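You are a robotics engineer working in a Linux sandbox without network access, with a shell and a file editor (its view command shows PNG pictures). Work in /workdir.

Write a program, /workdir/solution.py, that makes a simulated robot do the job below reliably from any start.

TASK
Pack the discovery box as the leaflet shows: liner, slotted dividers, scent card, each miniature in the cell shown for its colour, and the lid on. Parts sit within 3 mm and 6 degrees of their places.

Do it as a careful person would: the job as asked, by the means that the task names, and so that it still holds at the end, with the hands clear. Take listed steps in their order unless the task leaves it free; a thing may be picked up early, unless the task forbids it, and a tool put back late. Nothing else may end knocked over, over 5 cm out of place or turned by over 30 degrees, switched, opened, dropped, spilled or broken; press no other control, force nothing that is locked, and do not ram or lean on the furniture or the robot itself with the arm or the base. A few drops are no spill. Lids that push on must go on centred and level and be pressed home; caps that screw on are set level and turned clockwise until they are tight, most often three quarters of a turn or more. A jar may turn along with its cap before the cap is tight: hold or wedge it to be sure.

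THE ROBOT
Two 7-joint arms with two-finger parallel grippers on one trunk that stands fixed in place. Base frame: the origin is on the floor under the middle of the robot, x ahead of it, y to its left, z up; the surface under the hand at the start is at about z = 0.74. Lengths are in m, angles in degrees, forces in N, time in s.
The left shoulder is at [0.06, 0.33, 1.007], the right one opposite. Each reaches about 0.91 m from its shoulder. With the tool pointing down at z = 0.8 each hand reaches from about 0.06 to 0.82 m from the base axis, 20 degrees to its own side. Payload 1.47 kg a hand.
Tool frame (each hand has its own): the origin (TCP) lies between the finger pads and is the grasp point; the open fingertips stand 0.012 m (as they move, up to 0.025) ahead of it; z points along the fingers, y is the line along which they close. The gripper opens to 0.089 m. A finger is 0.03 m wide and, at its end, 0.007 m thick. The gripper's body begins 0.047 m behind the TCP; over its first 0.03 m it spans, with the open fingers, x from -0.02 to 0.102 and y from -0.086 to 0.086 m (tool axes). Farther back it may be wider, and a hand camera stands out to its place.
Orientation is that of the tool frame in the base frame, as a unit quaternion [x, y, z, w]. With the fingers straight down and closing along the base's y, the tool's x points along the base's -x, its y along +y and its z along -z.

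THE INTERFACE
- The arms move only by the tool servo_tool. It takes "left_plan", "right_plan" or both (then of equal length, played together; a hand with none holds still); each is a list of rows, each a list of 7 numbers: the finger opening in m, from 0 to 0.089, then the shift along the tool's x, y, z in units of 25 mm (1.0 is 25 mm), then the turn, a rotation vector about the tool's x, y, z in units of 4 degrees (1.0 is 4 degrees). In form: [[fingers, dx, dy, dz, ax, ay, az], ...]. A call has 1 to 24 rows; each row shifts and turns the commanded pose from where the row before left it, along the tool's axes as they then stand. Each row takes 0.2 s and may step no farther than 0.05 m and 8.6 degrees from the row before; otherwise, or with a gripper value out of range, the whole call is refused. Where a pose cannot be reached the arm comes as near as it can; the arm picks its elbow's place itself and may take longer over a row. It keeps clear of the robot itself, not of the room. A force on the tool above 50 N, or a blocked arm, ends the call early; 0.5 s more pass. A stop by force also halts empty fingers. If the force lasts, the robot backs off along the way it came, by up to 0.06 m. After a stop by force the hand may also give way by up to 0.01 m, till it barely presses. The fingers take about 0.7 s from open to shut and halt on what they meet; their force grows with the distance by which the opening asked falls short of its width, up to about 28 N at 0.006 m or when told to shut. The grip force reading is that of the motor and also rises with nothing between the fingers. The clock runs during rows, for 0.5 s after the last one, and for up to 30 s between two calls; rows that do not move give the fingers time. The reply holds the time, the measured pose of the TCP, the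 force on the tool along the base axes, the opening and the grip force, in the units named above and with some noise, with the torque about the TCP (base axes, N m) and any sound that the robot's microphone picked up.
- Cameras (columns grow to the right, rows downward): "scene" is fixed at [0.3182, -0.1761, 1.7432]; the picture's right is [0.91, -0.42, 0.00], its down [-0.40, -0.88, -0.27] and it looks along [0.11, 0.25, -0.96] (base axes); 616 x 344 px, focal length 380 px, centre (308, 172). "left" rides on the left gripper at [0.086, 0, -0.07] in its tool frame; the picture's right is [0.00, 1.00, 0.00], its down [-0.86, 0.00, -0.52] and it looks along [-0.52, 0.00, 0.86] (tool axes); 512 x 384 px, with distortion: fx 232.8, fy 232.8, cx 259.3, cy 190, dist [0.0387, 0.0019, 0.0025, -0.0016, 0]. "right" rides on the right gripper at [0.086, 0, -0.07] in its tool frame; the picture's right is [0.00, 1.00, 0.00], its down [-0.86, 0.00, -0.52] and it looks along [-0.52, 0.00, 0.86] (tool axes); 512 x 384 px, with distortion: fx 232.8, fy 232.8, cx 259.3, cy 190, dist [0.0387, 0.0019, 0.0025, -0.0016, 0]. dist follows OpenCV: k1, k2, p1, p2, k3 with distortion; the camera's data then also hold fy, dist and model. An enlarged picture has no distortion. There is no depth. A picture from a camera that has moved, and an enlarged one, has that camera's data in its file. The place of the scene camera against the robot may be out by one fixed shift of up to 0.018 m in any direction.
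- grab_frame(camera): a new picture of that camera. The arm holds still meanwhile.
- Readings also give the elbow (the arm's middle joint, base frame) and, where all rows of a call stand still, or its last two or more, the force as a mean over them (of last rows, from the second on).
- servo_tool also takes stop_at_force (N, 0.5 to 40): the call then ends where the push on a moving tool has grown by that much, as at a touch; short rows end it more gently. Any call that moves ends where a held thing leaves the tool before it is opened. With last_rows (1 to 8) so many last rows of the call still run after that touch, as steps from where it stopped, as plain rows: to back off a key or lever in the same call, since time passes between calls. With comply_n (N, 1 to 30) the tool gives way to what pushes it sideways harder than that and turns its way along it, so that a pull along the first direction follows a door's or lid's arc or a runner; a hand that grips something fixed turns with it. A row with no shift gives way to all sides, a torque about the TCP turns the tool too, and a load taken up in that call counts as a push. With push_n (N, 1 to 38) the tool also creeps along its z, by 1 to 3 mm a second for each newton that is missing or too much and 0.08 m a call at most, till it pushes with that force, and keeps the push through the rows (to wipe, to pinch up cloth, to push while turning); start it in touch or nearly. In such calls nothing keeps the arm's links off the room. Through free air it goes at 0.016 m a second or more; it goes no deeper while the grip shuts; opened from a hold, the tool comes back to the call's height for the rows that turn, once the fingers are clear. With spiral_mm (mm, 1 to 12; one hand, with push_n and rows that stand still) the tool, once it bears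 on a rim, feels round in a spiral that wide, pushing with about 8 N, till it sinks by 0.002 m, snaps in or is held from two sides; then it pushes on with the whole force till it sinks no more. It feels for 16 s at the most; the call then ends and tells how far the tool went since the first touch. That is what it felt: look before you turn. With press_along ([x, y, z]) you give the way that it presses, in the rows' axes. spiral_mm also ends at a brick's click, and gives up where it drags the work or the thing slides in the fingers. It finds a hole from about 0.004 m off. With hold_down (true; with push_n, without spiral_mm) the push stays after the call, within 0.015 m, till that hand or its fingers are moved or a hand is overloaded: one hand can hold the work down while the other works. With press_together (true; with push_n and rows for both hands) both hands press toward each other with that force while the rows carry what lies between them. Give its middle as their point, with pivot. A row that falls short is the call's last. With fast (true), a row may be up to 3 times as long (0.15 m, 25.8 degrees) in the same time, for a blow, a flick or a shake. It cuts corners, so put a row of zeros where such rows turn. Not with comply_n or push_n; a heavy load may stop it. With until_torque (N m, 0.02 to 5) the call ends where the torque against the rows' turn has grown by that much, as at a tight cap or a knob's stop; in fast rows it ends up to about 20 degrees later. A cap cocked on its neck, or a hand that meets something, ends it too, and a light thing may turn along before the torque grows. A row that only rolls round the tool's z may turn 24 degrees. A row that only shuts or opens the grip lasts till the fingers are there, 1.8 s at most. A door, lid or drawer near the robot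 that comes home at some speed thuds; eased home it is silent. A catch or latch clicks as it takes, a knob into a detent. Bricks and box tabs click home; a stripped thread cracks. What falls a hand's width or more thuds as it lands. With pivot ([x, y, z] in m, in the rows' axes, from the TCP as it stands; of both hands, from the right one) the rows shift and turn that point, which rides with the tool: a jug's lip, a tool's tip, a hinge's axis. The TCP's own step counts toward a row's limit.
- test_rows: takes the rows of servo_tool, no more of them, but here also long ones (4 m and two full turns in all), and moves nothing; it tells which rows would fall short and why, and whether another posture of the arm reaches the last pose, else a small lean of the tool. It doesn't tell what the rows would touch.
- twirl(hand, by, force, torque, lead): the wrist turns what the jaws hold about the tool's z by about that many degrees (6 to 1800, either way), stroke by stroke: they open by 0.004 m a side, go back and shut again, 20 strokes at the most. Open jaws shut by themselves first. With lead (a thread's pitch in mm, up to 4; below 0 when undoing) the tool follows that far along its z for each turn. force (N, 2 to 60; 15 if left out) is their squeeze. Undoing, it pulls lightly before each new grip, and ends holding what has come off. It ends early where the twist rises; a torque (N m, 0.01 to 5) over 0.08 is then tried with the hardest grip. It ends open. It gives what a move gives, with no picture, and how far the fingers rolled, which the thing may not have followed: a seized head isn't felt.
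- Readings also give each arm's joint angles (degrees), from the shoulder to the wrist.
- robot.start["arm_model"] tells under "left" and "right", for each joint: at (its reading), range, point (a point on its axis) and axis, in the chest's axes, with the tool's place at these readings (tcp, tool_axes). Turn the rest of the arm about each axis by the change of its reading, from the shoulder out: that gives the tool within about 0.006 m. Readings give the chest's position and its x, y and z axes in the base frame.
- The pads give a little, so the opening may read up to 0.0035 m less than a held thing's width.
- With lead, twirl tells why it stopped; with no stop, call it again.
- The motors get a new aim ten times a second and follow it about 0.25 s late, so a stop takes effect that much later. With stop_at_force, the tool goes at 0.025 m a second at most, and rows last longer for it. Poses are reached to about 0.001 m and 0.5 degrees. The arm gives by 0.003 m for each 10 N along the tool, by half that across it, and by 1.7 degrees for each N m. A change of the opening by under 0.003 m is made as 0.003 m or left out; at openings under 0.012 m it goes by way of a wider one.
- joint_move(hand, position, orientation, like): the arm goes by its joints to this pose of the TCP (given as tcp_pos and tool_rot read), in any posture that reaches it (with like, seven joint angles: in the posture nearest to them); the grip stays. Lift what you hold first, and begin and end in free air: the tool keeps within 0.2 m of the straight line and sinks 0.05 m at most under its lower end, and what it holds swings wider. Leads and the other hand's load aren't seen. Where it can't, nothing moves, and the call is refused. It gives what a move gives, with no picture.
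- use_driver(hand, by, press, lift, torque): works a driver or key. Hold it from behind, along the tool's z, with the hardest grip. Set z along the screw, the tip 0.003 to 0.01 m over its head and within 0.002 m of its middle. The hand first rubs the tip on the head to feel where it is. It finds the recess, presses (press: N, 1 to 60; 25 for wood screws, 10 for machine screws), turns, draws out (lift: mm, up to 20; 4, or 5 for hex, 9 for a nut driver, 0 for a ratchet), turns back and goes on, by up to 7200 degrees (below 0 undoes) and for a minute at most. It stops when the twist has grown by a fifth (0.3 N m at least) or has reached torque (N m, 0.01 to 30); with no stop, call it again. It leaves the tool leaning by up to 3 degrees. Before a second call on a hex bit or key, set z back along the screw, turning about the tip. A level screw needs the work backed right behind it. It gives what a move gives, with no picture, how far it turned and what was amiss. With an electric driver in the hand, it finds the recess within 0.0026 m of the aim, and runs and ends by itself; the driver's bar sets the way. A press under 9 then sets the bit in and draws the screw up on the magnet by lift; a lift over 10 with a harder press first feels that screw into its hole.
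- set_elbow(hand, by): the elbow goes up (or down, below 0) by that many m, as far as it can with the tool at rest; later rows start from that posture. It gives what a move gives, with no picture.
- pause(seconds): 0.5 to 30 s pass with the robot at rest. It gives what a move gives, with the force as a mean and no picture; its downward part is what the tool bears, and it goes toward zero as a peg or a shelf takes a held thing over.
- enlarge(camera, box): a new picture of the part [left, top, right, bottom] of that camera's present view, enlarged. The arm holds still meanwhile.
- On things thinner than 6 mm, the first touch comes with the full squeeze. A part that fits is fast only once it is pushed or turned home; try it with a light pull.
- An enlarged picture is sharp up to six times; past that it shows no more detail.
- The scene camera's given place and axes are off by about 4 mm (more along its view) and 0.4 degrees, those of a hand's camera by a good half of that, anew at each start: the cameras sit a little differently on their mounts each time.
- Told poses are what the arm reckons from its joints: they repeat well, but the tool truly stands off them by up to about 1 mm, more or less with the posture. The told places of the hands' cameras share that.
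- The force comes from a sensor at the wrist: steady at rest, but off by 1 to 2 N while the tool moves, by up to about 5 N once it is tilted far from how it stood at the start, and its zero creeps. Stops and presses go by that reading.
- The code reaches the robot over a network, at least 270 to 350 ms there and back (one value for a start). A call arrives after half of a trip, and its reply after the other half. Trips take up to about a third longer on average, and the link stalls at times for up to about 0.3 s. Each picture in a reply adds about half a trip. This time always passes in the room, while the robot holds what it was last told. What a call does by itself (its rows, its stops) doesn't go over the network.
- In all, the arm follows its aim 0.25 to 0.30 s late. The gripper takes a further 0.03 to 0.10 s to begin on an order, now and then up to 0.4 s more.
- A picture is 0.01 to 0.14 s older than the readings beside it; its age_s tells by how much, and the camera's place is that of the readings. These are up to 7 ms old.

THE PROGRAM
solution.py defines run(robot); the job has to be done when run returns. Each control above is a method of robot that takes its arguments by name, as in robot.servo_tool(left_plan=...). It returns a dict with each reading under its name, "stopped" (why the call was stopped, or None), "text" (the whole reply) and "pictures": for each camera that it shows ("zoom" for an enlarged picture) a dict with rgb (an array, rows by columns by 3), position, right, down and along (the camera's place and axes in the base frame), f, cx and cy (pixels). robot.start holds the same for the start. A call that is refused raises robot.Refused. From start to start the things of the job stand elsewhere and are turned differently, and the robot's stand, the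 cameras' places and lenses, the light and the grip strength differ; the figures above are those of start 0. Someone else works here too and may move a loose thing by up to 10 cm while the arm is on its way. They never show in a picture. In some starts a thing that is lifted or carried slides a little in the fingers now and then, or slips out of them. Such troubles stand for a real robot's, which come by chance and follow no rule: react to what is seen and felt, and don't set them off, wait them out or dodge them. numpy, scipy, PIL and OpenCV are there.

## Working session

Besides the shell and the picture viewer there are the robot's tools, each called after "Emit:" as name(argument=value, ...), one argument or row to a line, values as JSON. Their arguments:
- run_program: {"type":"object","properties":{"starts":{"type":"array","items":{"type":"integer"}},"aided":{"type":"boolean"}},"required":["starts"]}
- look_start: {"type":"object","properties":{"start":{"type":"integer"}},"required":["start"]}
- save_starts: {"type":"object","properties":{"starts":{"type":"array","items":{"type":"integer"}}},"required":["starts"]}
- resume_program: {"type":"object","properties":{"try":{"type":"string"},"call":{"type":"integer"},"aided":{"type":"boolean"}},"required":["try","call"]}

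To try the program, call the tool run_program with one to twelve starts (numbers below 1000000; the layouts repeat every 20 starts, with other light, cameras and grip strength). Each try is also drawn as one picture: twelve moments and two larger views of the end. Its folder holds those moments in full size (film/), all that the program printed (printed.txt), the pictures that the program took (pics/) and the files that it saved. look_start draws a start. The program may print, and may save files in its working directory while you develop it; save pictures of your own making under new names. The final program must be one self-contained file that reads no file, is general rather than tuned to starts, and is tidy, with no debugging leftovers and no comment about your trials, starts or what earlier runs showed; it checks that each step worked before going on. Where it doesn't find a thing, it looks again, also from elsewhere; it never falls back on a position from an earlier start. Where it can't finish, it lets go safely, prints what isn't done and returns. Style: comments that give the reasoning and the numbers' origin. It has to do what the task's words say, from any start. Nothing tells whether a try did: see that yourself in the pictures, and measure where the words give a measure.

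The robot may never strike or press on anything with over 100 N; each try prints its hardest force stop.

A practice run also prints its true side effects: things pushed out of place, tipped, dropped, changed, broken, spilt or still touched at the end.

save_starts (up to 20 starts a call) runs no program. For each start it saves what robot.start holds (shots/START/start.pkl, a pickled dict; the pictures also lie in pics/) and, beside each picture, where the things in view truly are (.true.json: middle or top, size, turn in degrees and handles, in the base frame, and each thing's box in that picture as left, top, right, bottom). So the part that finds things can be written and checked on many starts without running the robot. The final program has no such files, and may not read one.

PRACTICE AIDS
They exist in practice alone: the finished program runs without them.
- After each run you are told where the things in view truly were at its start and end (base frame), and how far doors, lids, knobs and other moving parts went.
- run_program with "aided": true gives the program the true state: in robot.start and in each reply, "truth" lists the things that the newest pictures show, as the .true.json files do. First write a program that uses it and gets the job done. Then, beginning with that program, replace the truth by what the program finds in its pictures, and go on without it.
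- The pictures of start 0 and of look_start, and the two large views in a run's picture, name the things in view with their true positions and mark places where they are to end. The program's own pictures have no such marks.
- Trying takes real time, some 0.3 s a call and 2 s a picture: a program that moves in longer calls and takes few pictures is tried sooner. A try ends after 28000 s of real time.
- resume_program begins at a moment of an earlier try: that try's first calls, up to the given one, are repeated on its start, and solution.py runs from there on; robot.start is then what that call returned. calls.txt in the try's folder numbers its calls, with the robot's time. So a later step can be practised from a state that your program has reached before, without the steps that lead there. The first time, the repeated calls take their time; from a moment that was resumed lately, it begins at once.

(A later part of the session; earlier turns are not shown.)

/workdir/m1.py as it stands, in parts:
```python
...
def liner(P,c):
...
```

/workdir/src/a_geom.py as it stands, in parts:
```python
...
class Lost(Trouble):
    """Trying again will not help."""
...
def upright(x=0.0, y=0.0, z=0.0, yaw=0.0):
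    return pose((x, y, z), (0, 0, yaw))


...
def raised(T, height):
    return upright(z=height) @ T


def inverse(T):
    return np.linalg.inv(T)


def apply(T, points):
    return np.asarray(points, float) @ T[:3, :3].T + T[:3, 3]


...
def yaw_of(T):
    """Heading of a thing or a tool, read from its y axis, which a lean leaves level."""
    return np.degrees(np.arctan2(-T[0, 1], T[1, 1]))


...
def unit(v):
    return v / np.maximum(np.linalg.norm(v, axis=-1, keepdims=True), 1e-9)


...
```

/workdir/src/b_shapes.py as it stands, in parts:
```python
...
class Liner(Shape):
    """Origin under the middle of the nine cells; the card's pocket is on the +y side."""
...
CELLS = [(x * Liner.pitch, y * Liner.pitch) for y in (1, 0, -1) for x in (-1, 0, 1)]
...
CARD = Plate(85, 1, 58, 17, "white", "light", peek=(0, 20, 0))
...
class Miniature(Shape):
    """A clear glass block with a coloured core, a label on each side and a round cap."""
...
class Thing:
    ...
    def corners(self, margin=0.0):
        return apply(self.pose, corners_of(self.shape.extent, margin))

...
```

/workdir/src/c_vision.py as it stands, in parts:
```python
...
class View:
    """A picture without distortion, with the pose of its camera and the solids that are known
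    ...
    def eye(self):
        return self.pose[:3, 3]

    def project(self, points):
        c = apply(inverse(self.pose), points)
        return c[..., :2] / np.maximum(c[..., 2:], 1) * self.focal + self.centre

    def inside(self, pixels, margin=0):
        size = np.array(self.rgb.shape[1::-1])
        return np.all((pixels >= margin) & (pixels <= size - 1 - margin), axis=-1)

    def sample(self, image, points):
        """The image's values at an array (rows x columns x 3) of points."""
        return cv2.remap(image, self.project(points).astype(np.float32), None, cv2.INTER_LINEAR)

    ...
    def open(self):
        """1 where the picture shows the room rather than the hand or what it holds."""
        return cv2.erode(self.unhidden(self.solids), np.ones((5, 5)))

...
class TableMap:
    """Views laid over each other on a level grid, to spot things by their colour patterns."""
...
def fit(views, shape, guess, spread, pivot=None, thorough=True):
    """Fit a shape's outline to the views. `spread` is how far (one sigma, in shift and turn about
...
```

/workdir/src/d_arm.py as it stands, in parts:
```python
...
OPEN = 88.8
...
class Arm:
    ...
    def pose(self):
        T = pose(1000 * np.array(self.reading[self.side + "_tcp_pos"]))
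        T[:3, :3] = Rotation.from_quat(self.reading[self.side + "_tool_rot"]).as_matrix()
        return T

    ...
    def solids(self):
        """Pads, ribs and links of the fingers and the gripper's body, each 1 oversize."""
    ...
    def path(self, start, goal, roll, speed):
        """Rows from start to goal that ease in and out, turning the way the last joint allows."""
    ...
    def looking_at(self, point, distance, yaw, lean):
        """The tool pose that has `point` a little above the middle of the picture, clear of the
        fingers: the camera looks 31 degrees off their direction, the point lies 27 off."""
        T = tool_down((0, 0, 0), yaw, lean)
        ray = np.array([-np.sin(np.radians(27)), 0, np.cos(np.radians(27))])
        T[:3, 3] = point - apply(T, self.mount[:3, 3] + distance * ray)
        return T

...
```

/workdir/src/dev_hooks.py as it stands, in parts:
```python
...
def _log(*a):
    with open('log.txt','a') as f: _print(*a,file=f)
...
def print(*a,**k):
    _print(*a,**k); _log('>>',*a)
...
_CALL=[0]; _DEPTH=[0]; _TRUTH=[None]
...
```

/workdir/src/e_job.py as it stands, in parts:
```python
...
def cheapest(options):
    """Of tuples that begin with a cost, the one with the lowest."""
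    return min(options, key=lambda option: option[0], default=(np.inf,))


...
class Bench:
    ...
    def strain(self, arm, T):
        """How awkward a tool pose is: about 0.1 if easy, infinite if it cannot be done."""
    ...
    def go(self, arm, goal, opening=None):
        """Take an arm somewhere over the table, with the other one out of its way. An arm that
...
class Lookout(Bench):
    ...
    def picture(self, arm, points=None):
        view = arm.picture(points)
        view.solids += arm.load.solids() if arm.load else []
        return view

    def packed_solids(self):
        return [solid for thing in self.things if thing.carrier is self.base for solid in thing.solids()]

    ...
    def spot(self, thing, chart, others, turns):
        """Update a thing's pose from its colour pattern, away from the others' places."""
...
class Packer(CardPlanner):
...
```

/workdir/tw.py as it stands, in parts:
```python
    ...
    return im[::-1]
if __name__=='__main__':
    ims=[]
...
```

```bash
cd /workdir && cat > ty.py <<'E'
import sys,glob,json,os
os.environ['OMP_NUM_THREADS']='1'
exec(''.join(open(f).read() for f in sorted(glob.glob('src/[a-z]_*.py'))))
from PIL import Image
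def load(f):
    p=json.load(open(f[:-4]+'.json')); p['rgb']=np.array(Image.open(f).convert('RGB')); return View(p)
def triple(run):
    fs=sorted(glob.glob(run+'/pics/*_zoom.png'),key=lambda f:int(os.path.basename(f).split('_')[0]))
    n=[int(os.path.basename(f).split('_')[0]) for f in fs]
    for i in range(len(fs)-6,max(len(fs)-40,0),-1):
        if n[i+2]-n[i]>9: continue
        vs=[load(f) for f in fs[i:i+3]]
        A=0;b=0
        for v in vs:
            d=unit(v.pose[:3,:3]@np.r_[(np.array([256,192])-v.centre)/v.focal,1]); P=np.eye(3)-np.outer(d,d); A=A+P; b=b+P@v.eye
        if np.linalg.cond(A)>60: continue
        p=np.linalg.solve(A,b)
        ds=[np.linalg.norm(p-v.eye) for v in vs]
        if all(205<d<300 for d in ds) and min(ds)<245: yield vs,p,n[i]
def analyse(run):
    L=Liner(); seat=upright(0,np.mean(Liner.pocket))
    for vs,p,n in triple(run):
        ch=TableMap(vs,p[:2]-130,p[:2]+130)
        allowed=np.linalg.norm(ch.points[...,:2]-p[:2],axis=2)<30
        T,s=ch.spot(L,allowed,range(0,90,3))
        T=raised(T,5)
        packed=lambda T:[(T@upright(*c),sol) for c in CELLS for sol in Miniature('red').solids]
        best=None
        for k in range(4):
            G=T@upright(yaw=90*k)
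            for v in vs: v.solids=packed(G)+[(G@seat,CARD.solids[0])]
            r=[fit([v],L,G,(3,3,2,1,1,2),thorough=False) for v in vs]
            m=np.mean([x.merit for x in r])
            if best is None or m>best[0]: best=(m,G,r)
        if best[0]<0.5: continue
        G=best[1]
        for v in vs: v.solids=packed(G)+[(G@seat,CARD.solids[0])]
        r=[fit([v],L,x.pose,(2,2,2,.6,.6,1.5)) for v,x in zip(vs,best[2])]
        good=[]
        for v,x in zip(vs,r):
            v.pose=inverse(x.pose)@v.pose
            v.solids=packed(np.eye(4))+[(np.eye(4),s) for s in L.solids]
            if x.matched>0.7: good.append(v)
        sp=(2.5,0.3,0.3,1.5,0.3,0.6)
        one=[fit([v],CARD,seat,sp,seat) for v in good]
        al=fit(good,CARD,seat,sp,seat)
        print(run[5:],n,'liner',[round(x.matched,2) for x in r],'each',[(round(x.pose[0,3],1),round(x.matched,2),int(x.count)) for x in one],'ALL',(apply(al.pose,(0,0,29))-(0,55.85,29)).round(1),round(al.matched,2),flush=True)
        return
    print(run,'none')
for run in sys.argv[1:]: analyse(run)
E
time (ls -d runs/085_* runs/063_* | xargs -P2 -n12 python ty.py | sed 's/np.float64//g' | sort)
```

```text
063_start1100 435 liner [(0.9), (0.85), (0.93)] each [((0.6), (0.88), 69), ((2.5), (0.87), 69), ((-0.4), (0.77), 69)] ALL [ 0.6 -0.1  0. ] 0.84
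063_start1101 490 liner [(0.87), (0.89), (0.9)] each [((-0.2), (0.86), 69), ((-0.9), (0.83), 69), ((3.0), (0.91), 69)] ALL [-0.4 -0.4  0.6] 0.81
063_start1104 459 liner [(0.77), (0.8), (0.84)] each [((1.8), (0.99), 69), ((0.4), (0.93), 69), ((0.6), (0.87), 69)] ALL [ 0.6 -1.   0. ] 0.93
063_start1105 432 liner [(0.88), (0.82), (0.91)] each [((0.0), (0.0), 69), ((3.5), (0.81), 69), ((-1.9), (0.81), 67)] ALL [-0.1 -3.3 -0.5] 0.4
063_start1106 447 liner [(0.87), (0.88), (0.87)] each [((0.6), (0.84), 67), ((-2.8), (0.78), 68), ((0.1), (0.65), 69)] ALL [0.2 2.3 0.1] 0.22
063_start1107 480 liner [(0.84), (0.92), (0.9)] each [((-0.3), (1.0), 93), ((-0.0), (0.86), 69), ((-0.1), (0.96), 69)] ALL [-0.  -0.2  0.5] 0.94
063_start1111 435 liner [(0.91), (0.84), (0.88)] each [((-1.7), (0.9), 91), ((6.0), (0.9), 92), ((0.0), (0.0), 69)] ALL [ 2.5 -2.1  0.1] 0.59
063_start1112 580 liner [(0.9), (0.91), (0.92)] each [((-1.3), (0.88), 69), ((-2.0), (0.88), 69), ((-0.8), (0.8), 69)] ALL [-1.   0.   0.3] 0.84
063_start1115 658 liner [(0.88), (0.84), (0.83)] each [((-4.0), (0.82), 67), ((1.2), (0.78), 67), ((-2.3), (0.06), 69)] ALL [-7.3 -2.9 -0.2] 0.31
063_start1116 414 liner [(0.83), (0.8), (0.86)] each [((-1.5), (0.79), 67), ((10.2), (0.87), 93), ((-0.0), (0.16), 69)] ALL [ 5.5 -4.4  0. ] 0.54
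063_start1117 437 liner [(0.86), (0.8), (0.89)] each [((-0.9), (0.83), 69), ((-0.3), (0.94), 69), ((-1.8), (0.71), 69)] ALL [-0.8 -0.1  0.2] 0.83
063_start1119 451 liner [(0.87), (0.95), (0.88)] each [((0.0), (0.91), 69), ((1.1), (0.93), 69), ((-0.2), (0.87), 69)] ALL [-0.1 -1.   0.6] 0.9
085_start1200 474 liner [(0.91), (0.92), (0.9)] each [((0.3), (0.9), 69), ((4.5), (0.9), 69), ((1.1), (0.77), 69)] ALL [0.4 0.  0.1] 0.83
085_start1202 499 liner [(0.84), (0.94), (0.76)] each [((-0.2), (0.0), 69), ((1.9), (0.74), 93), ((-0.8), (0.77), 69)] ALL [-2.3 -4.3 -0.8] 0.67
085_start1203 494 liner [(0.82), (0.89), (0.91)] each [((1.6), (0.92), 91), ((-0.3), (0.81), 67), ((1.2), (0.14), 69)] ALL [ 1.8 -4.3 -0. ] 0.54
085_start1207 604 liner [(0.86), (0.96), (0.93)] each [((-0.2), (0.8), 69), ((0.4), (0.83), 69), ((-0.0), (0.86), 69)] ALL [ 0.1 -0.3  0. ] 0.61
085_start1208 420 liner [(0.78), (0.91), (0.94)] each [((-0.4), (1.0), 93), ((-0.3), (0.9), 69), ((0.9), (0.72), 69)] ALL [-0.5  0.8  0.3] 0.87
085_start1209 505 liner [(0.93), (0.82), (0.92)] each [((-0.9), (0.83), 69), ((-1.0), (1.0), 69), ((-0.9), (0.81), 69)] ALL [-0.8  0.1  0.7] 0.87
085_start1210 440 liner [(0.92), (0.92), (0.89)] each [((-1.3), (0.88), 69), ((-0.1), (0.94), 69), ((-1.2), (0.91), 69)] ALL [-0.6  0.1  0. ] 0.81
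085_start1211 466 liner [(0.87), (0.88), (0.89)] each [((1.8), (0.86), 69), ((2.0), (0.87), 69), ((2.1), (0.87), 69)] ALL [ 2.1 -0.4  0.7] 0.82
085_start1212 567 liner [(0.81), (0.82), (0.92)] each [((-0.8), (0.9), 69), ((-2.1), (0.94), 69), ((-0.5), (0.8), 69)] ALL [0.4 0.3 0.2] 0.86
085_start1213 470 liner [(0.77), (0.92), (0.94)] each [((-0.3), (0.84), 69), ((-1.1), (0.84), 69), ((-0.5), (0.84), 69)] ALL [-1.   0.2  0.4] 0.83
085_start1214 457 liner [(0.98), (0.92), (0.94)] each [((-6.6), (0.84), 68), ((0.0), (0.04), 69), ((6.5), (0.97), 93)] ALL [ 0.2 -2.4 -0. ] 0.36
085_start1218 410 liner [(0.9), (0.85), (0.96)] each [((-1.1), (0.97), 69), ((-0.2), (0.8), 69), ((0.2), (0.97), 93)] ALL [-0.6 -0.3  0.8] 0.87
real	0m42.277s
user	1m22.054s
sys	0m0.395s
```

```bash
cd /workdir && sed -n 70,140p src/dev_hooks.py; cat build.sh resb.sh; sed -n 1,23p src/c_vision.py; grep -n "def tool_down" -A12 src/a_geom.py; grep -n "CHANNEL" -A4 src/a_geom.py src/b_shapes.py | head -30
```

```text
def plan(self,thing,seat):
    t=_time.process_time(); a,g,p=_plan(self,thing,seat)
    _log(f'   plan {a.side} span {thing.shape.span(g)} tool {fmt(thing.pose@g)} effort {self.effort(a,thing,thing.pose,g):.1f} place {fmt(p)} {_time.process_time()-t:.0f}s'); return a,g,p
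Packer.plan=plan
_blobs=Packer.blobs
def blobs(self,*a):
    r=_blobs(self,*a); _log('   blobs',np.round(r[:4]).tolist()); return r
Packer.blobs=blobs
class _Spy:
    def __init__(s,r): s._r=r; s.start=r.start; s.Refused=r.Refused
    def __getattr__(s,n):
        f=getattr(s._r,n)
        def g(**k):
            r=f(**k); _CALL[0]+=1
            if r.get('truth'): _TRUTH[0]=r['truth']
            if r.get('stopped') and 'as much as was asked' not in r['stopped']: _log(f'   STOP c{_CALL[0]}',r['stopped'][:200],r['left_tcp_pos'],r['right_tcp_pos'],r['left_finger_gap'],r['right_finger_gap'])
            if n=='joint_move': _log('   joint_move',r[k['hand']+'_joint angles'],r[k['hand']+'_tcp_pos'],f'c{_CALL[0]}')
            for l in r.get('text','').split('\n'):
                if 'sound' in l or 'heard' in l or 'microphone' in l: _log(f'   SOUND c{_CALL[0]}',l[:120])
            return r
        return g
_run=run
def run(robot):
    t0=_time.time()
    try: _run(_Spy(robot))
    except Exception:
        import traceback; print(traceback.format_exc()[-900:])
    finally: _flush(); _log(f'real {_time.time()-t0:.0f}s cpu {_time.process_time():.0f}s')


_cap=cap_shows
def cap_shows(views,colour,T):
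    r=_cap(views,colour,T)
    if r>0.25: _log(f'   cap {colour} {r:.2f}')
    return r

_route=Packer.route
def route(self,things,most):
    t=_time.process_time(); r=_route(self,things,most)
    _log(f'   route {most} edge {self.table.corners()[:,0].min():.1f} card {self.card.middle.round(1)}',[(STROKES.index(st),len(ps)*5-5,ps[-1][:2,3].round().tolist(),round(yaw_of(ps[-1]))) for st,ps in r] if r else None,f'{_time.process_time()-t:.0f}s'); return r
Packer.route=route
_hs=heading_shows
def heading_shows(views,T):
    r=_hs(views,T); _log(f'   heading {r:.2f}'); return r
#!/bin/bash
cd /workdir
if [ "$1" = final ]; then cat src/[a-z]_*.py > solution.py; else cat src/[a-z]_*.py src/dev_hooks.py $1 > solution.py; fi
python3 -m py_compile solution.py && wc -l solution.py
#!/bin/bash
cd /workdir; (cat res.py; echo "STATE='$(ls runs/$1/state*.pkl | head -1)'") > resx.py; ./build.sh resx.py; tail -1 resx.py
# ---------------------------------------------------------------- pictures and outline fitting

# Mixes of R, G, B, of which the best counts. "maroon" and "yellow" are near zero on wood, so
# shadows barely show in them. "black" is for dark grey against wood, white or maroon.
CHANNEL_MIX = {"light": [(0, 0.3, 0.7)], "maroon": [(1, -1.3, 0)], "yellow": [(0.5, 0.5, -1.6)],
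               "black": [(-0.8, -0.2, 0), (-1, 1, 0)]}
CHANNELS = [*CHANNEL_MIX, "any"]

# Hue, half its range, and the ranges of saturation and of brightness (wood is 1), as measured
# in pictures balanced on the table's wood. The first nine are the miniatures' colours.
COLOURS = {
    "red": (2, 10, 0.42, 2, 0.62, 9), "orange": (24, 8, 0.52, 2, 0.7, 9),
    "yellow": (45, 8, 0.52, 2, 0.7, 9), "green": (112, 28, 0.24, 2, 0.4, 9),
    "teal": (180, 22, 0.26, 2, 0.45, 9), "blue": (228, 18, 0.3, 2, 0.45, 9),
    "purple": (272, 24, 0.24, 2, 0.4, 9), "pink": (331, 22, 0.2, 0.5, 0.78, 9),
    "white": (0, 360, -1, 0.17, 0.8, 9),
    "maroon": (352, 18, 0.17, 2, 0.2, 0.95), "gold": (40, 10, 0.52, 2, 0.3, 9),
    "black": (0, 360, -1, 2, -1, 0.42), "charcoal": (0, 360, -1, 0.35, -1, 0.44),
    "wood": (35, 10, 0.22, 0.5, 0.55, 9), "mat": (0, 360, -1, 0.15, 0.35, 0.75)}
SCENTS = list(COLOURS)[:9]
WOOD = np.array([1, 0.85, 0.64])  # its colour where paper comes out neutral


49:def tool_down(position, yaw, lean=0.0):
50-    """Fingers down and the camera on the side that `yaw` points away from. With `lean` the
51-    fingers swing toward the camera's side, which brings the camera over them."""
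52-    return upright(*position, yaw) @ pose(turn=(0, 180 + lean, 0))
53-
54-
55-def finger_tip(gap):
56-    """How far the fingertips stand ahead of the TCP; the fingers swing on links."""
57-    return np.interp(gap, (0, 20, 50, 89), (24.4, 25.1, 22.5, 12))
58-
59-
60-def raised(T, height):
61-    return upright(z=height) @ T
src/b_shapes.py:12:             CHANNELS.index(channel), sign, radius) for i in range(count)]
src/b_shapes.py-13-
src/b_shapes.py-14-
src/b_shapes.py-15-def placed(T, outline, eye):
src/b_shapes.py-16-    """The edges of outline(eye) for something that stands at T."""
```

```bash
cd /workdir && cat > expk.py <<'E'

_pack=Packer.pack
def pack(self,thing,seat):
    _pack(self,thing,seat)
    if thing is not self.card: return
    pickle.dump(None,open(f'mark_{_CALL[0]}.pkl','wb'))
    out=[]; point=apply(self.liner.pose,(0,50,45))
    for side,lean in itertools.product((90,270),(-18,0,55,72)):
        cost,arm,T=cheapest((self.strain(arm,T),arm,T) for arm in self.arms for T in [arm.looking_at(point,210+0.8*max(lean,0),yaw_of(self.liner.pose)+side,lean)])
        _log('   view',side,lean,cost)
        if cost>8: continue
        try: self.go(arm,T,OPEN)
        except Trouble as t: _log('short',t); continue
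        v=self.picture(arm,self.liner.corners(8))
        out.append(dict(side=side,lean=lean,cost=cost,rgb=v.rgb,focal=v.focal,centre=v.centre,told=v.told,pose=v.pose,solids=v.solids,wood=v.wood,liner=self.liner.pose,packed=self.packed_solids(),arm=arm.side))
    pickle.dump(out,open('cardviews.pkl','wb'))
    raise Lost('end of experiment')
Packer.pack=pack
def unpacked(self): return []
Packer.unpacked=unpacked
E
./build.sh expk.py
```

```text
2729 solution.py
```

Emit:
run_program(
  starts=[1214,1211,1202,1212,1218,1210],
  aided=true,
)

```text
start 1214: the program ran to its end; ended at 587 s after 236 calls; force stops 0; side effects: none; picture: runs/086_start1214/film.png
truly, at the start (base frame, m): discovery box middle [0.539, 0.049, 0.757], turned -120.0 degrees; grooved liner middle [0.618, 0.267, 0.76], turned 82.0 degrees; black divider middle [0.392, 0.276, 0.77], turned -117.0 degrees; yellow divider middle [0.446, 0.249, 0.77], turned -117.0 degrees; black divider middle [0.419, 0.263, 0.77], turned -117.0 degrees; yellow divider middle [0.472, 0.235, 0.77], turned -117.0 degrees; scent card middle [0.499, 0.222, 0.773], turned -117.0 degrees; red miniature middle [0.583, -0.123, 0.768], turned -63.0 degrees; orange miniature middle [0.496, -0.209, 0.768], turned -19.0 degrees; yellow miniature middle [0.373, 0.12, 0.768], turned -54.0 degrees; green miniature middle [0.561, -0.178, 0.768], turned -173.0 degrees; teal miniature middle [0.343, -0.282, 0.768], turned 34.0 degrees; blue miniature middle [0.712, -0.269, 0.768], turned 157.0 degrees; purple miniature middle [0.341, 0.052, 0.768], turned 64.0 degrees; pink miniature middle [0.615, -0.196, 0.768], turned 76.0 degrees; white miniature middle [0.66, -0.397, 0.768], turned -156.0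 degrees
truly, at the end (base frame, m): discovery box middle [0.539, 0.049, 0.757], turned -120.0 degrees; grooved liner middle [0.539, 0.049, 0.766], turned 60.0 degrees; black divider middle [0.527, 0.056, 0.764], turned 60.0 degrees; yellow divider middle [0.55, 0.062, 0.764], turned 150.0 degrees; black divider middle [0.556, 0.039, 0.764], turned 60.0 degrees; yellow divider middle [0.534, 0.034, 0.764], turned 150.0 degrees; scent card middle [0.493, 0.075, 0.775], turned 61.0 degrees; red miniature middle [0.583, -0.123, 0.768], turned -63.0 degrees; orange miniature middle [0.496, -0.209, 0.768], turned -19.0 degrees; yellow miniature middle [0.373, 0.12, 0.768], turned -54.0 degrees; green miniature middle [0.561, -0.178, 0.768], turned -173.0 degrees; teal miniature middle [0.343, -0.282, 0.768], turned 34.0 degrees; blue miniature middle [0.712, -0.269, 0.768], turned 157.0 degrees; purple miniature middle [0.341, 0.052, 0.768], turned 64.0 degrees; pink miniature middle [0.615, -0.196, 0.768], turned 76.0 degrees; white miniature middle [0.66, -0.397, 0.768], turned -156.0 degrees
Not done: end of experiment.

start 1211: the program ran to its end; ended at 693 s after 251 calls; force stops 0; side effects: none; picture: runs/086_start1211/film.png
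truly, at the start (base frame, m): discovery box middle [0.386, -0.079, 0.757], turned 76.0 degrees; grooved liner middle [0.507, 0.123, 0.76], turned 178.0 degrees; black divider middle [0.257, 0.112, 0.77], turned -69.0 degrees; yellow divider middle [0.312, 0.134, 0.77], turned -69.0 degrees; black divider middle [0.284, 0.123, 0.77], turned -69.0 degrees; yellow divider middle [0.34, 0.145, 0.77], turned -69.0 degrees; scent card middle [0.368, 0.156, 0.773], turned -69.0 degrees; red miniature middle [0.376, -0.523, 0.768], turned 24.0 degrees; orange miniature middle [0.575, -0.304, 0.768], turned -168.0 degrees; yellow miniature middle [0.445, -0.406, 0.768], turned 2.0 degrees; green miniature middle [0.287, -0.218, 0.768], turned -111.0 degrees; teal miniature middle [0.226, -0.168, 0.768], turned 21.0 degrees; blue miniature middle [0.51, -0.256, 0.768], turned -106.0 degrees; purple miniature middle [0.271, -0.277, 0.768], turned -164.0 degrees; pink miniature middle [0.577, -0.38, 0.768], turned 15.0 degrees; white miniature middle [0.383, -0.26, 0.768], turned 133.0 degrees
truly, at the end (base frame, m): discovery box middle [0.387, -0.079, 0.757], turned 76.0 degrees; grooved liner middle [0.387, -0.08, 0.766], turned 76.0 degrees; black divider middle [0.374, -0.077, 0.764], turned -104.0 degrees; yellow divider middle [0.394, -0.065, 0.764], turned -14.0 degrees; black divider middle [0.406, -0.085, 0.764], turned -104.0 degrees; yellow divider middle [0.386, -0.097, 0.764], turned -14.0 degrees; scent card middle [0.336, -0.066, 0.775], turned -104.0 degrees; red miniature middle [0.376, -0.523, 0.768], turned 24.0 degrees; orange miniature middle [0.575, -0.304, 0.768], turned -168.0 degrees; yellow miniature middle [0.445, -0.406, 0.768], turned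 2.0 degrees; green miniature middle [0.287, -0.218, 0.768], turned -111.0 degrees; teal miniature middle [0.226, -0.168, 0.768], turned 21.0 degrees; blue miniature middle [0.51, -0.256, 0.768], turned -106.0 degrees; purple miniature middle [0.271, -0.277, 0.768], turned -164.0 degrees; pink miniature middle [0.577, -0.38, 0.768], turned 15.0 degrees; white miniature middle [0.383, -0.26, 0.768], turned 133.0 degrees
Trouble: the fingers met something above the liner.
Trouble: the liner does not sit in the fingers as it should.
Not done: end of experiment.

start 1202: the program ran to its end; ended at 606 s after 228 calls; force stops 0; side effects: none; picture: runs/086_start1202/film.png
truly, at the start (base frame, m): discovery box middle [0.672, 0.069, 0.757], turned -47.0 degrees; grooved liner middle [0.681, 0.295, 0.76], turned 178.0 degrees; black divider middle [0.387, 0.3, 0.77], turned -94.0 degrees; yellow divider middle [0.447, 0.297, 0.77], turned -94.0 degrees; black divider middle [0.417, 0.299, 0.77], turned -94.0 degrees; yellow divider middle [0.477, 0.295, 0.77], turned -94.0 degrees; scent card middle [0.507, 0.293, 0.773], turned -94.0 degrees; red miniature middle [0.881, -0.165, 0.768], turned -71.0 degrees; orange miniature middle [0.403, -0.234, 0.768], turned -30.0 degrees; yellow miniature middle [0.462, -0.003, 0.768], turned -49.0 degrees; green miniature middle [0.678, -0.338, 0.768], turned 115.0 degrees; teal miniature middle [0.456, -0.142, 0.768], turned -1.0 degrees; blue miniature middle [0.576, -0.358, 0.768], turned 50.0 degrees; purple miniature middle [0.648, -0.136, 0.768], turned -104.0 degrees; pink miniature middle [0.403, -0.122, 0.768], turned -165.0 degrees; white miniature middle [0.563, -0.265, 0.768], turned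 -18.0 degrees
truly, at the end (base frame, m): discovery box middle [0.672, 0.07, 0.757], turned -47.0 degrees; grooved liner middle [0.672, 0.07, 0.766], turned 134.0 degrees; black divider middle [0.662, 0.061, 0.764], turned -46.0 degrees; yellow divider middle [0.663, 0.085, 0.764], turned 44.0 degrees; black divider middle [0.686, 0.084, 0.764], turned -46.0 degrees; yellow divider middle [0.686, 0.061, 0.764], turned 44.0 degrees; scent card middle [0.634, 0.033, 0.775], turned -46.0 degrees; red miniature middle [0.881, -0.165, 0.768], turned -71.0 degrees; orange miniature middle [0.403, -0.234, 0.768], turned -30.0 degrees; yellow miniature middle [0.462, -0.003, 0.768], turned -49.0 degrees; green miniature middle [0.678, -0.338, 0.768], turned 115.0 degrees; teal miniature middle [0.456, -0.142, 0.768], turned -1.0 degrees; blue miniature middle [0.576, -0.358, 0.768], turned 50.0 degrees; purple miniature middle [0.648, -0.136, 0.768], turned -104.0 degrees; pink miniature middle [0.403, -0.122, 0.768], turned -165.0 degrees; white miniature middle [0.563, -0.265, 0.768], turned -18.0 degrees
Not done: end of experiment.

start 1212: the program ran to its end; ended at 520 s after 203 calls; force stops 0; side effects: none; picture: runs/086_start1212/film.png
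truly, at the start (base frame, m): discovery box middle [0.631, 0.295, 0.755], turned -56.0 degrees; grooved liner middle [0.383, 0.04, 0.761], turned 117.0 degrees; black divider middle [0.375, 0.32, 0.77], turned -112.0 degrees; yellow divider middle [0.431, 0.297, 0.77], turned -112.0 degrees; black divider middle [0.403, 0.309, 0.77], turned -112.0 degrees; yellow divider middle [0.459, 0.286, 0.77], turned -112.0 degrees; scent card middle [0.487, 0.275, 0.773], turned -112.0 degrees; red miniature middle [0.413, -0.334, 0.768], turned 95.0 degrees; orange miniature middle [0.681, -0.127, 0.768], turned -3.0 degrees; yellow miniature middle [0.581, -0.219, 0.768], turned 70.0 degrees; green miniature middle [0.773, -0.186, 0.768], turned 41.0 degrees; teal miniature middle [0.433, -0.274, 0.768], turned -92.0 degrees; blue miniature middle [0.586, -0.157, 0.768], turned -68.0 degrees; purple miniature middle [0.684, -0.026, 0.768], turned 130.0 degrees; pink miniature middle [0.689, -0.338, 0.768], turned -45.0 degrees; white miniature middle [0.633, -0.26, 0.768], turned 0.0 degrees
truly, at the end (base frame, m): discovery box middle [0.633, 0.295, 0.755], turned -56.0 degrees; grooved liner middle [0.634, 0.295, 0.764], turned 124.0 degrees; black divider middle [0.623, 0.287, 0.762], turned -56.0 degrees; yellow divider middle [0.627, 0.31, 0.762], turned -146.0 degrees; black divider middle [0.65, 0.306, 0.762], turned 124.0 degrees; yellow divider middle [0.645, 0.283, 0.762], turned -146.0 degrees; scent card middle [0.59, 0.266, 0.773], turned 124.0 degrees; red miniature middle [0.413, -0.334, 0.768], turned 95.0 degrees; orange miniature middle [0.681, -0.127, 0.768], turned -3.0 degrees; yellow miniature middle [0.581, -0.219, 0.768], turned 70.0 degrees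; green miniature middle [0.773, -0.186, 0.768], turned 41.0 degrees; teal miniature middle [0.433, -0.274, 0.768], turned -92.0 degrees; blue miniature middle [0.586, -0.157, 0.768], turned -68.0 degrees; purple miniature middle [0.684, -0.026, 0.768], turned 130.0 degrees; pink miniature middle [0.689, -0.338, 0.768], turned -45.0 degrees; white miniature middle [0.633, -0.26, 0.768], turned 0.0 degrees
Not done: end of experiment.

start 1218: the program ran to its end; ended at 548 s after 212 calls; force stops 0; side effects: none; picture: runs/086_start1218/film.png
truly, at the start (base frame, m): discovery box middle [0.368, 0.015, 0.756], turned -54.0 degrees; grooved liner middle [0.596, 0.173, 0.76], turned -178.0 degrees; black divider middle [0.347, 0.182, 0.77], turned -79.0 degrees; yellow divider middle [0.406, 0.194, 0.77], turned -79.0 degrees; black divider middle [0.377, 0.188, 0.77], turned -79.0 degrees; yellow divider middle [0.436, 0.199, 0.77], turned -79.0 degrees; scent card middle [0.465, 0.205, 0.773], turned -79.0 degrees; red miniature middle [0.606, -0.25, 0.768], turned 94.0 degrees; orange miniature middle [0.636, 0.001, 0.768], turned -22.0 degrees; yellow miniature middle [0.419, -0.425, 0.768], turned -20.0 degrees; green miniature middle [0.495, -0.212, 0.768], turned 93.0 degrees; teal miniature middle [0.483, -0.051, 0.77], turned -178.0 degrees; blue miniature middle [0.608, -0.198, 0.768], turned -123.0 degrees; purple miniature middle [0.535, -0.302, 0.768], turned 57.0 degrees; pink miniature middle [0.546, -0.19, 0.768], turned 45.0 degrees; white miniature middle [0.666, -0.332, 0.768], turned 6.0 degrees
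truly, at the end (base frame, m): discovery box middle [0.367, 0.015, 0.756], turned -54.0 degrees; grooved liner middle [0.367, 0.014, 0.765], turned -54.0 degrees; black divider middle [0.378, 0.022, 0.764], turned -54.0 degrees; yellow divider middle [0.374, -0.001, 0.763], turned 36.0 degrees; black divider middle [0.352, 0.002, 0.763], turned -54.0 degrees; yellow divider middle [0.355, 0.026, 0.763], turned 36.0 degrees; scent card middle [0.409, 0.045, 0.775], turned -53.0 degrees; red miniature middle [0.606, -0.25, 0.768], turned 94.0 degrees; orange miniature middle [0.636, 0.001, 0.768], turned -22.0 degrees; yellow miniature middle [0.419, -0.425, 0.768], turned -20.0 degrees; green miniature middle [0.495, -0.212, 0.768], turned 93.0 degrees; teal miniature middle [0.483, -0.051, 0.77], turned -178.0 degrees; blue miniature middle [0.608, -0.198, 0.768], turned -123.0 degrees; purple miniature middle [0.535, -0.302, 0.768], turned 57.0 degrees; pink miniature middle [0.546, -0.19, 0.768], turned 45.0 degrees; white miniature middle [0.666, -0.332, 0.768], turned 6.0 degrees
Not done: end of experiment.

start 1210: the program ran to its end; ended at 550 s after 222 calls; force stops 0; side effects: none; picture: runs/086_start1210/film.png
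truly, at the start (base frame, m): discovery box middle [0.512, -0.085, 0.757], turned 175.0 degrees; grooved liner middle [0.647, 0.151, 0.76], turned -83.0 degrees; black divider middle [0.408, 0.115, 0.77], turned -76.0 degrees; yellow divider middle [0.467, 0.129, 0.77], turned -76.0 degrees; black divider middle [0.437, 0.122, 0.77], turned -76.0 degrees; yellow divider middle [0.496, 0.136, 0.77], turned -76.0 degrees; scent card middle [0.525, 0.143, 0.773], turned -76.0 degrees; red miniature middle [0.671, -0.259, 0.768], turned -121.0 degrees; orange miniature middle [0.826, -0.417, 0.768], turned -124.0 degrees; yellow miniature middle [0.659, -0.035, 0.77], turned -72.0 degrees; green miniature middle [0.417, -0.219, 0.768], turned 129.0 degrees; teal miniature middle [0.495, -0.219, 0.768], turned 113.0 degrees; blue miniature middle [0.77, -0.14, 0.768], turned -170.0 degrees; purple miniature middle [0.643, -0.489, 0.768], turned 138.0 degrees; pink miniature middle [0.709, -0.151, 0.769], turned -108.0 degrees; white miniature middle [0.774, -0.333, 0.768], turned 170.0 degrees
truly, at the end (base frame, m): discovery box middle [0.512, -0.086, 0.757], turned 175.0 degrees; grooved liner middle [0.512, -0.087, 0.766], turned -5.0 degrees; black divider middle [0.514, -0.074, 0.764], turned -5.0 degrees; yellow divider middle [0.528, -0.092, 0.764], turned -95.0 degrees; black divider middle [0.511, -0.107, 0.764], turned -5.0 degrees; yellow divider middle [0.495, -0.089, 0.764], turned -95.0 degrees; scent card middle [0.516, -0.035, 0.775], turned -5.0 degrees; red miniature middle [0.671, -0.259, 0.768], turned -121.0 degrees; orange miniature middle [0.826, -0.417, 0.768], turned -124.0 degrees; yellow miniature middle [0.659, -0.035, 0.77], turned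 -72.0 degrees; green miniature middle [0.417, -0.219, 0.768], turned 129.0 degrees; teal miniature middle [0.495, -0.219, 0.768], turned 113.0 degrees; blue miniature middle [0.77, -0.14, 0.768], turned -170.0 degrees; purple miniature middle [0.643, -0.489, 0.768], turned 138.0 degrees; pink miniature middle [0.709, -0.151, 0.769], turned -108.0 degrees; white miniature middle [0.774, -0.333, 0.768], turned 170.0 degrees
Not done: end of experiment.
```

```bash
cd /workdir && cat > tz.py <<'E'
import sys,glob,json,os,pickle
os.environ['OMP_NUM_THREADS']='1'
exec(''.join(open(f).read() for f in sorted(glob.glob('src/[a-z]_*.py'))))
def mk(d):
    v=View(dict(rgb=d['rgb'],f=d['focal'][0],fy=d['focal'][1],cx=d['centre'][0],cy=d['centre'][1],right=X,down=Y,along=Z,position=np.zeros(3)),wood=d['wood'])
    v.told,v.pose,v.solids=d['told'],d['pose'],list(d['solids']); return v
if __name__=='__main__':
    rows=[]
    for run in sorted(glob.glob('runs/086*')):
        ims=[]
        for d in pickle.load(open(run+'/cardviews.pkl','rb')):
            v=mk(d); v.solids+=d['packed']
            r=fit([v],Liner(),d['liner'],(1.5, 1.5, 0.7, 0.5, 0.5, 0.8))
            x,z=np.meshgrid(np.arange(-58,58,0.25),np.arange(70,28,-0.25))
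            im=v.sample(v.image,apply(r.pose,np.dstack([x,0*x+55.85,z]))).clip(0,255).astype(np.uint8)[:,:,::-1].copy()
            for s in (-1,1): im[:40:2,int((58+s*42.5)*4)]=(255,0,255)
            cv2.putText(im,f"{run[-4:]} {d['side']} {d['lean']} c{d['cost']:.1f} m{r.matched:.2f}",(120,14),0,0.5,(0,255,0))
            print(run,d['side'],d['lean'],round(d['cost'],1),round(r.matched,2),(inverse(d['liner'])@r.pose)[:3,3].round(1))
            ims.append(im)
        rows+=ims
    while len(rows)%4: rows.append(rows[0]*0)
    cv2.imwrite('m.png',np.vstack([np.hstack(rows[i:i+4]) for i in range(0,len(rows),4)]))
E
python tz.py
```

```text
runs/086_start1202 90 -18 1.0 0.95 [-0.2 -0.7 -0.1]
runs/086_start1202 90 0 0.2 0.93 [-0.1 -0.5 -0.2]
runs/086_start1202 90 55 0.0 0.92 [ 2.4  0.6 -0.8]
runs/086_start1202 90 72 0.1 0.95 [ 1.6  1.  -1.5]
runs/086_start1202 270 -18 0.5 0.92 [ 0.4  0.9 -0.1]
runs/086_start1202 270 0 0.6 0.93 [0.2 0.3 0.2]
runs/086_start1210 90 -18 0.5 0.96 [ 0.1 -0.5 -0.3]
runs/086_start1210 90 0 0.3 0.98 [ 0.3 -0.6 -0.4]
runs/086_start1210 90 55 0.1 0.98 [-0.5  0.4 -0.6]
runs/086_start1210 90 72 0.1 0.99 [-0.2  0.6 -0.8]
runs/086_start1210 270 -18 0.1 0.97 [-1.9  1.2 -1.3]
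runs/086_start1210 270 0 0.1 0.97 [-1.7  1.  -1.1]
runs/086_start1210 270 55 0.1 0.96 [-1.2  0.7 -1.1]
runs/086_start1210 270 72 0.1 0.99 [-1.2  0.4 -1.1]
runs/086_start1211 90 -18 0.1 0.95 [-0.6 -0.8 -0.7]
runs/086_start1211 90 0 0.1 0.97 [-0.5 -0.9 -0.4]
runs/086_start1211 270 -18 0.8 0.94 [-0.2 -0.1  0.1]
runs/086_start1211 270 0 0.8 0.94 [-0.2 -0.3  0.4]
runs/086_start1211 270 55 1.2 0.96 [-0.4 -1.4 -0.3]
runs/086_start1211 270 72 1.8 0.97 [-0.5 -1.3 -0.5]
runs/086_start1212 90 -18 0.1 0.97 [0.1 0.6 0.4]
runs/086_start1212 90 0 0.1 0.97 [-0.   0.4  0.1]
runs/086_start1212 90 55 0.1 0.97 [-0.5 -0.3  0.2]
runs/086_start1212 90 72 0.1 0.98 [-0.5 -0.6  0.6]
runs/086_start1212 270 -18 1.2 0.99 [-0.7 -0.3  0.2]
runs/086_start1212 270 0 1.4 0.98 [-0.8 -0.2  0.1]
runs/086_start1214 90 -18 0.1 0.93 [-0.  -0.1  0.3]
runs/086_start1214 90 0 0.0 0.97 [-0.3 -0.2  0.2]
runs/086_start1214 90 55 0.7 0.93 [-0.9  0.7 -1. ]
runs/086_start1214 270 -18 0.8 0.95 [-0.3 -0.1 -0.5]
runs/086_start1214 270 0 0.8 0.93 [-0.2  0.1 -0.3]
runs/086_start1218 90 -18 0.4 0.93 [ 0.7 -0.2 -0.2]
runs/086_start1218 90 0 0.4 0.9 [ 0.2 -0.6 -0.4]
runs/086_start1218 90 55 0.7 0.98 [-0.8 -0.  -0.5]
runs/086_start1218 90 72 0.9 0.97 [-1.4  0.3 -0.8]
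runs/086_start1218 270 -18 0.1 0.97 [-0.7 -0.6 -0.2]
runs/086_start1218 270 0 0.2 0.95 [-0.5 -0.6 -0.1]
```

View /workdir/m.png

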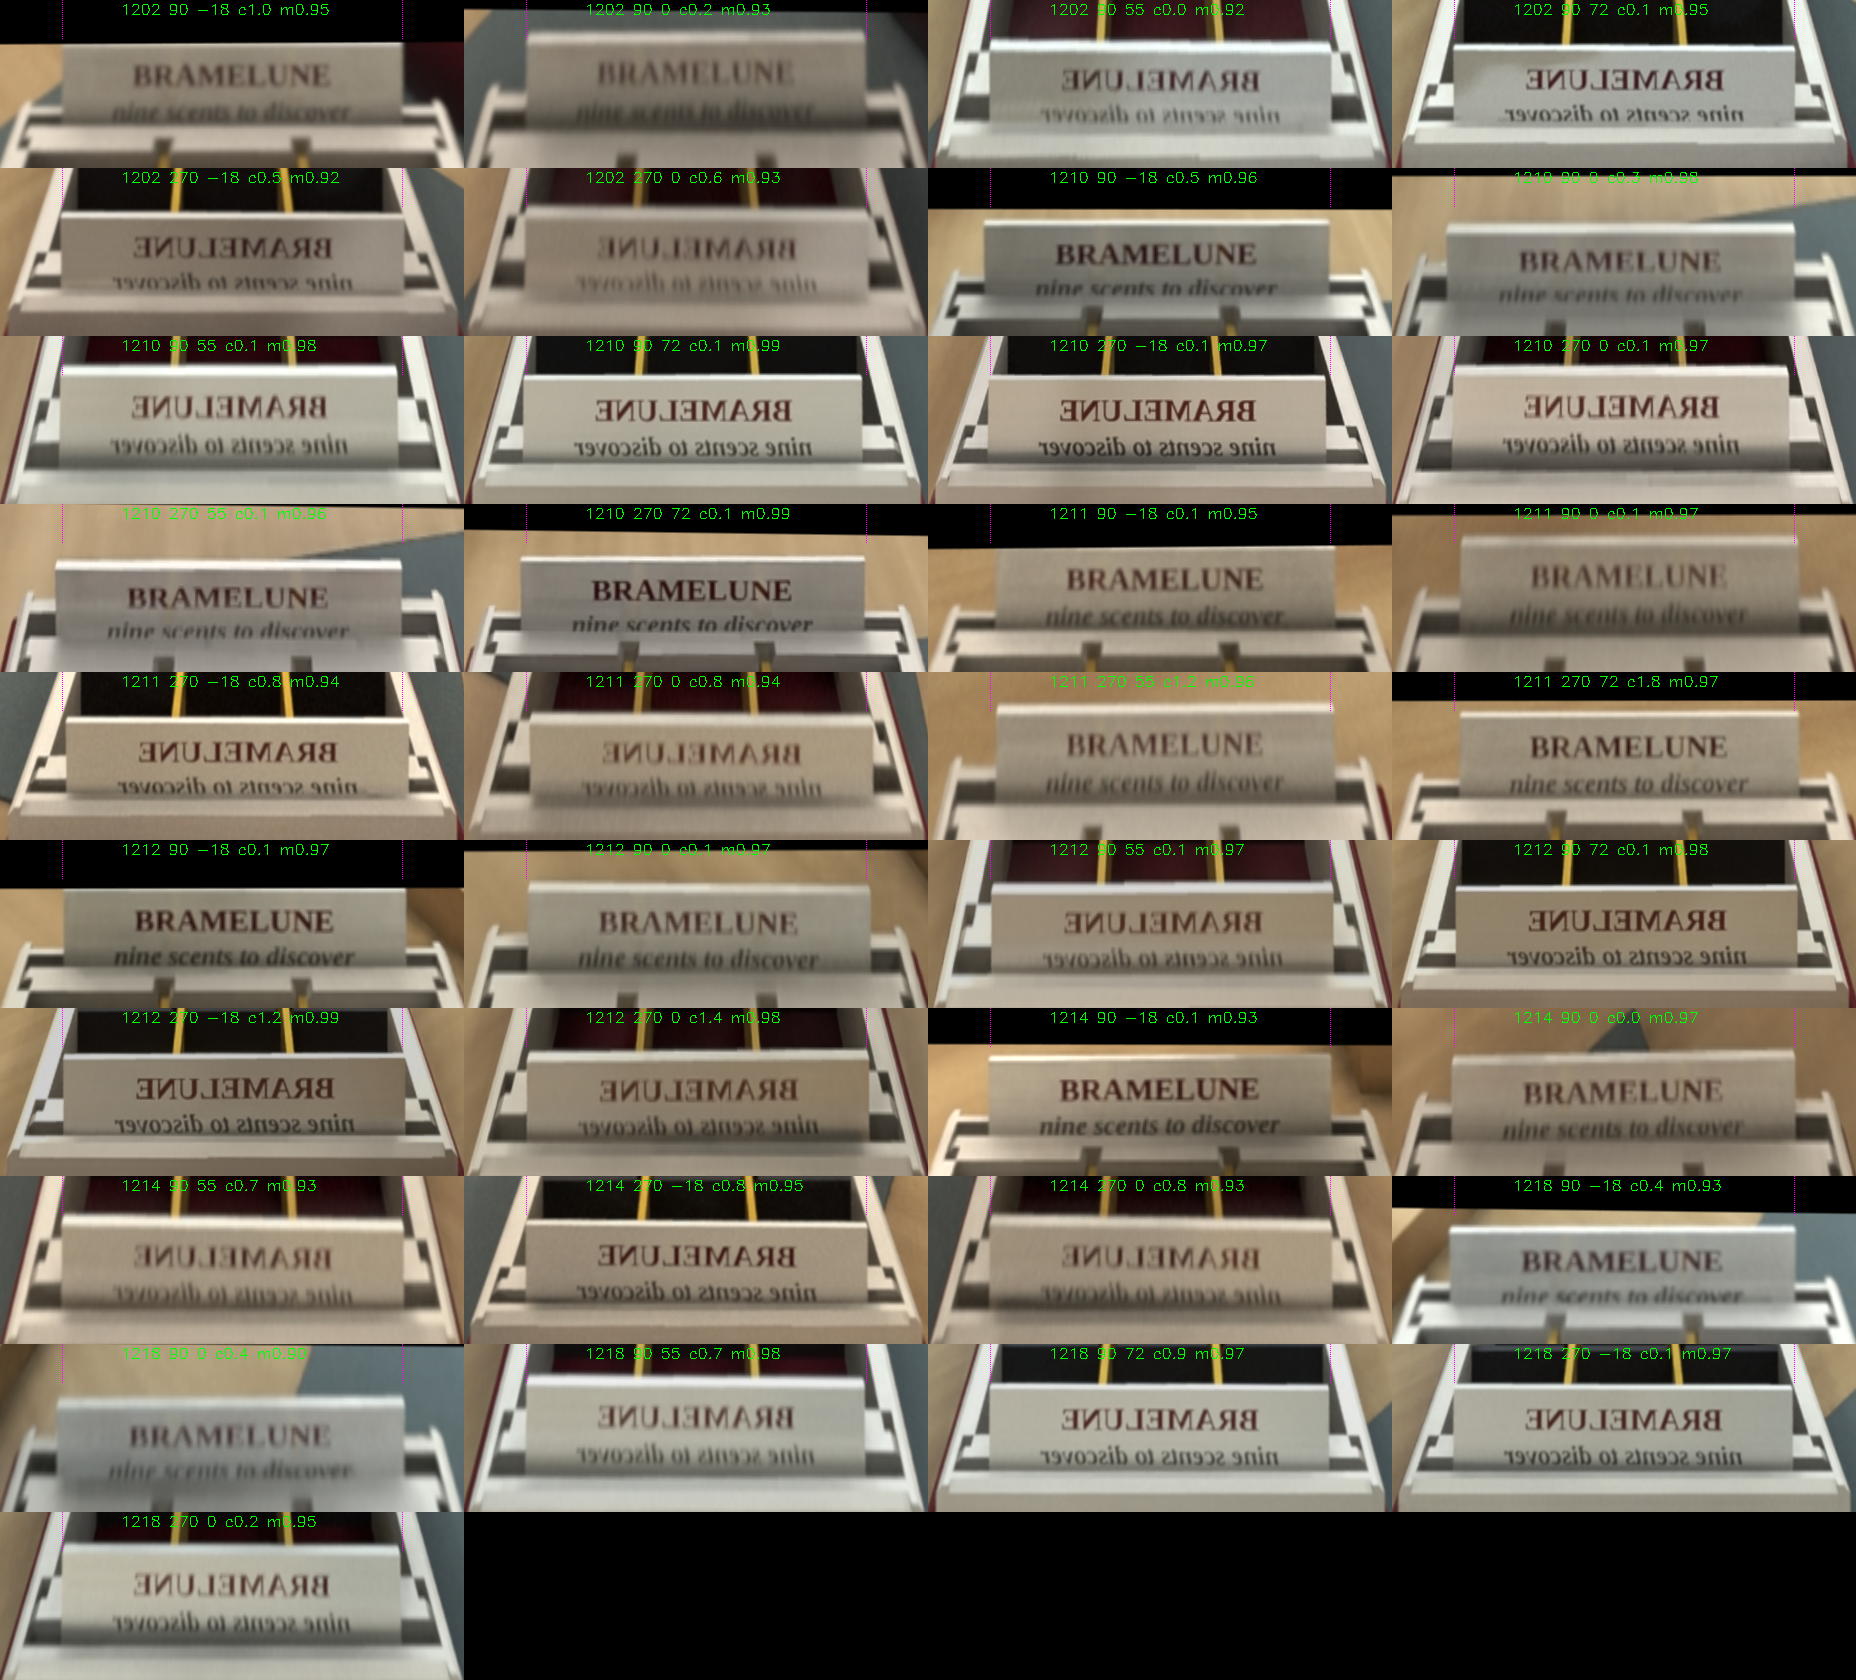

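```bash
cd /workdir && cat > ua.py <<'E'
import sys
a=sys.argv; sys.argv=a[:1]
exec(open('ty.py').read())
run=a[1]; G=upright(float(a[2]),float(a[3]),745.5,float(a[4]))@upright(0,-2.9); first=int(a[5])
L=Liner(); seat=upright(0,55.85); ims=[]
for f in sorted(glob.glob(run+'/pics/*_zoom.png')):
    n=int(os.path.basename(f)[:3])
    if n<first: continue
    v=load(f)
    if not v.inside(v.project(apply(G,[(0,0,40),(-42,56,50),(42,56,50)])),2).all(): continue
    eye=apply(inverse(G),v.eye)
    if abs(eye[1]-56)<50: continue
    v.solids=[(G@upright(*c),sol) for c in CELLS for sol in Miniature('red').solids]+[(G@seat,CARD.solids[0])]
    r=fit([v],L,G,(3,3,2,.6,.6,1))
    x,z=np.meshgrid(np.arange(-58,58,0.25),np.arange(70,28,-0.25))
    im=v.sample(v.image,apply(r.pose,np.dstack([x,0*x+55.85,z]))).clip(0,255).astype(np.uint8)[:,:,::-1].copy()
    for s in (-1,1): im[:70:2,int((58+s*42.5)*4)]=(255,0,255)
    cv2.putText(im,f"{n} m{r.matched:.2f} eye {eye.round(0)}",(80,14),0,0.5,(0,255,0)); ims.append(im)
while len(ims)%3: ims.append(ims[0]*0)
cv2.imwrite('m.png',np.vstack([np.hstack(ims[i:i+3]) for i in range(0,len(ims),3)]))
E
python ua.py runs/085_start1214 540 50 60 232
```

```text
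(no output)
```

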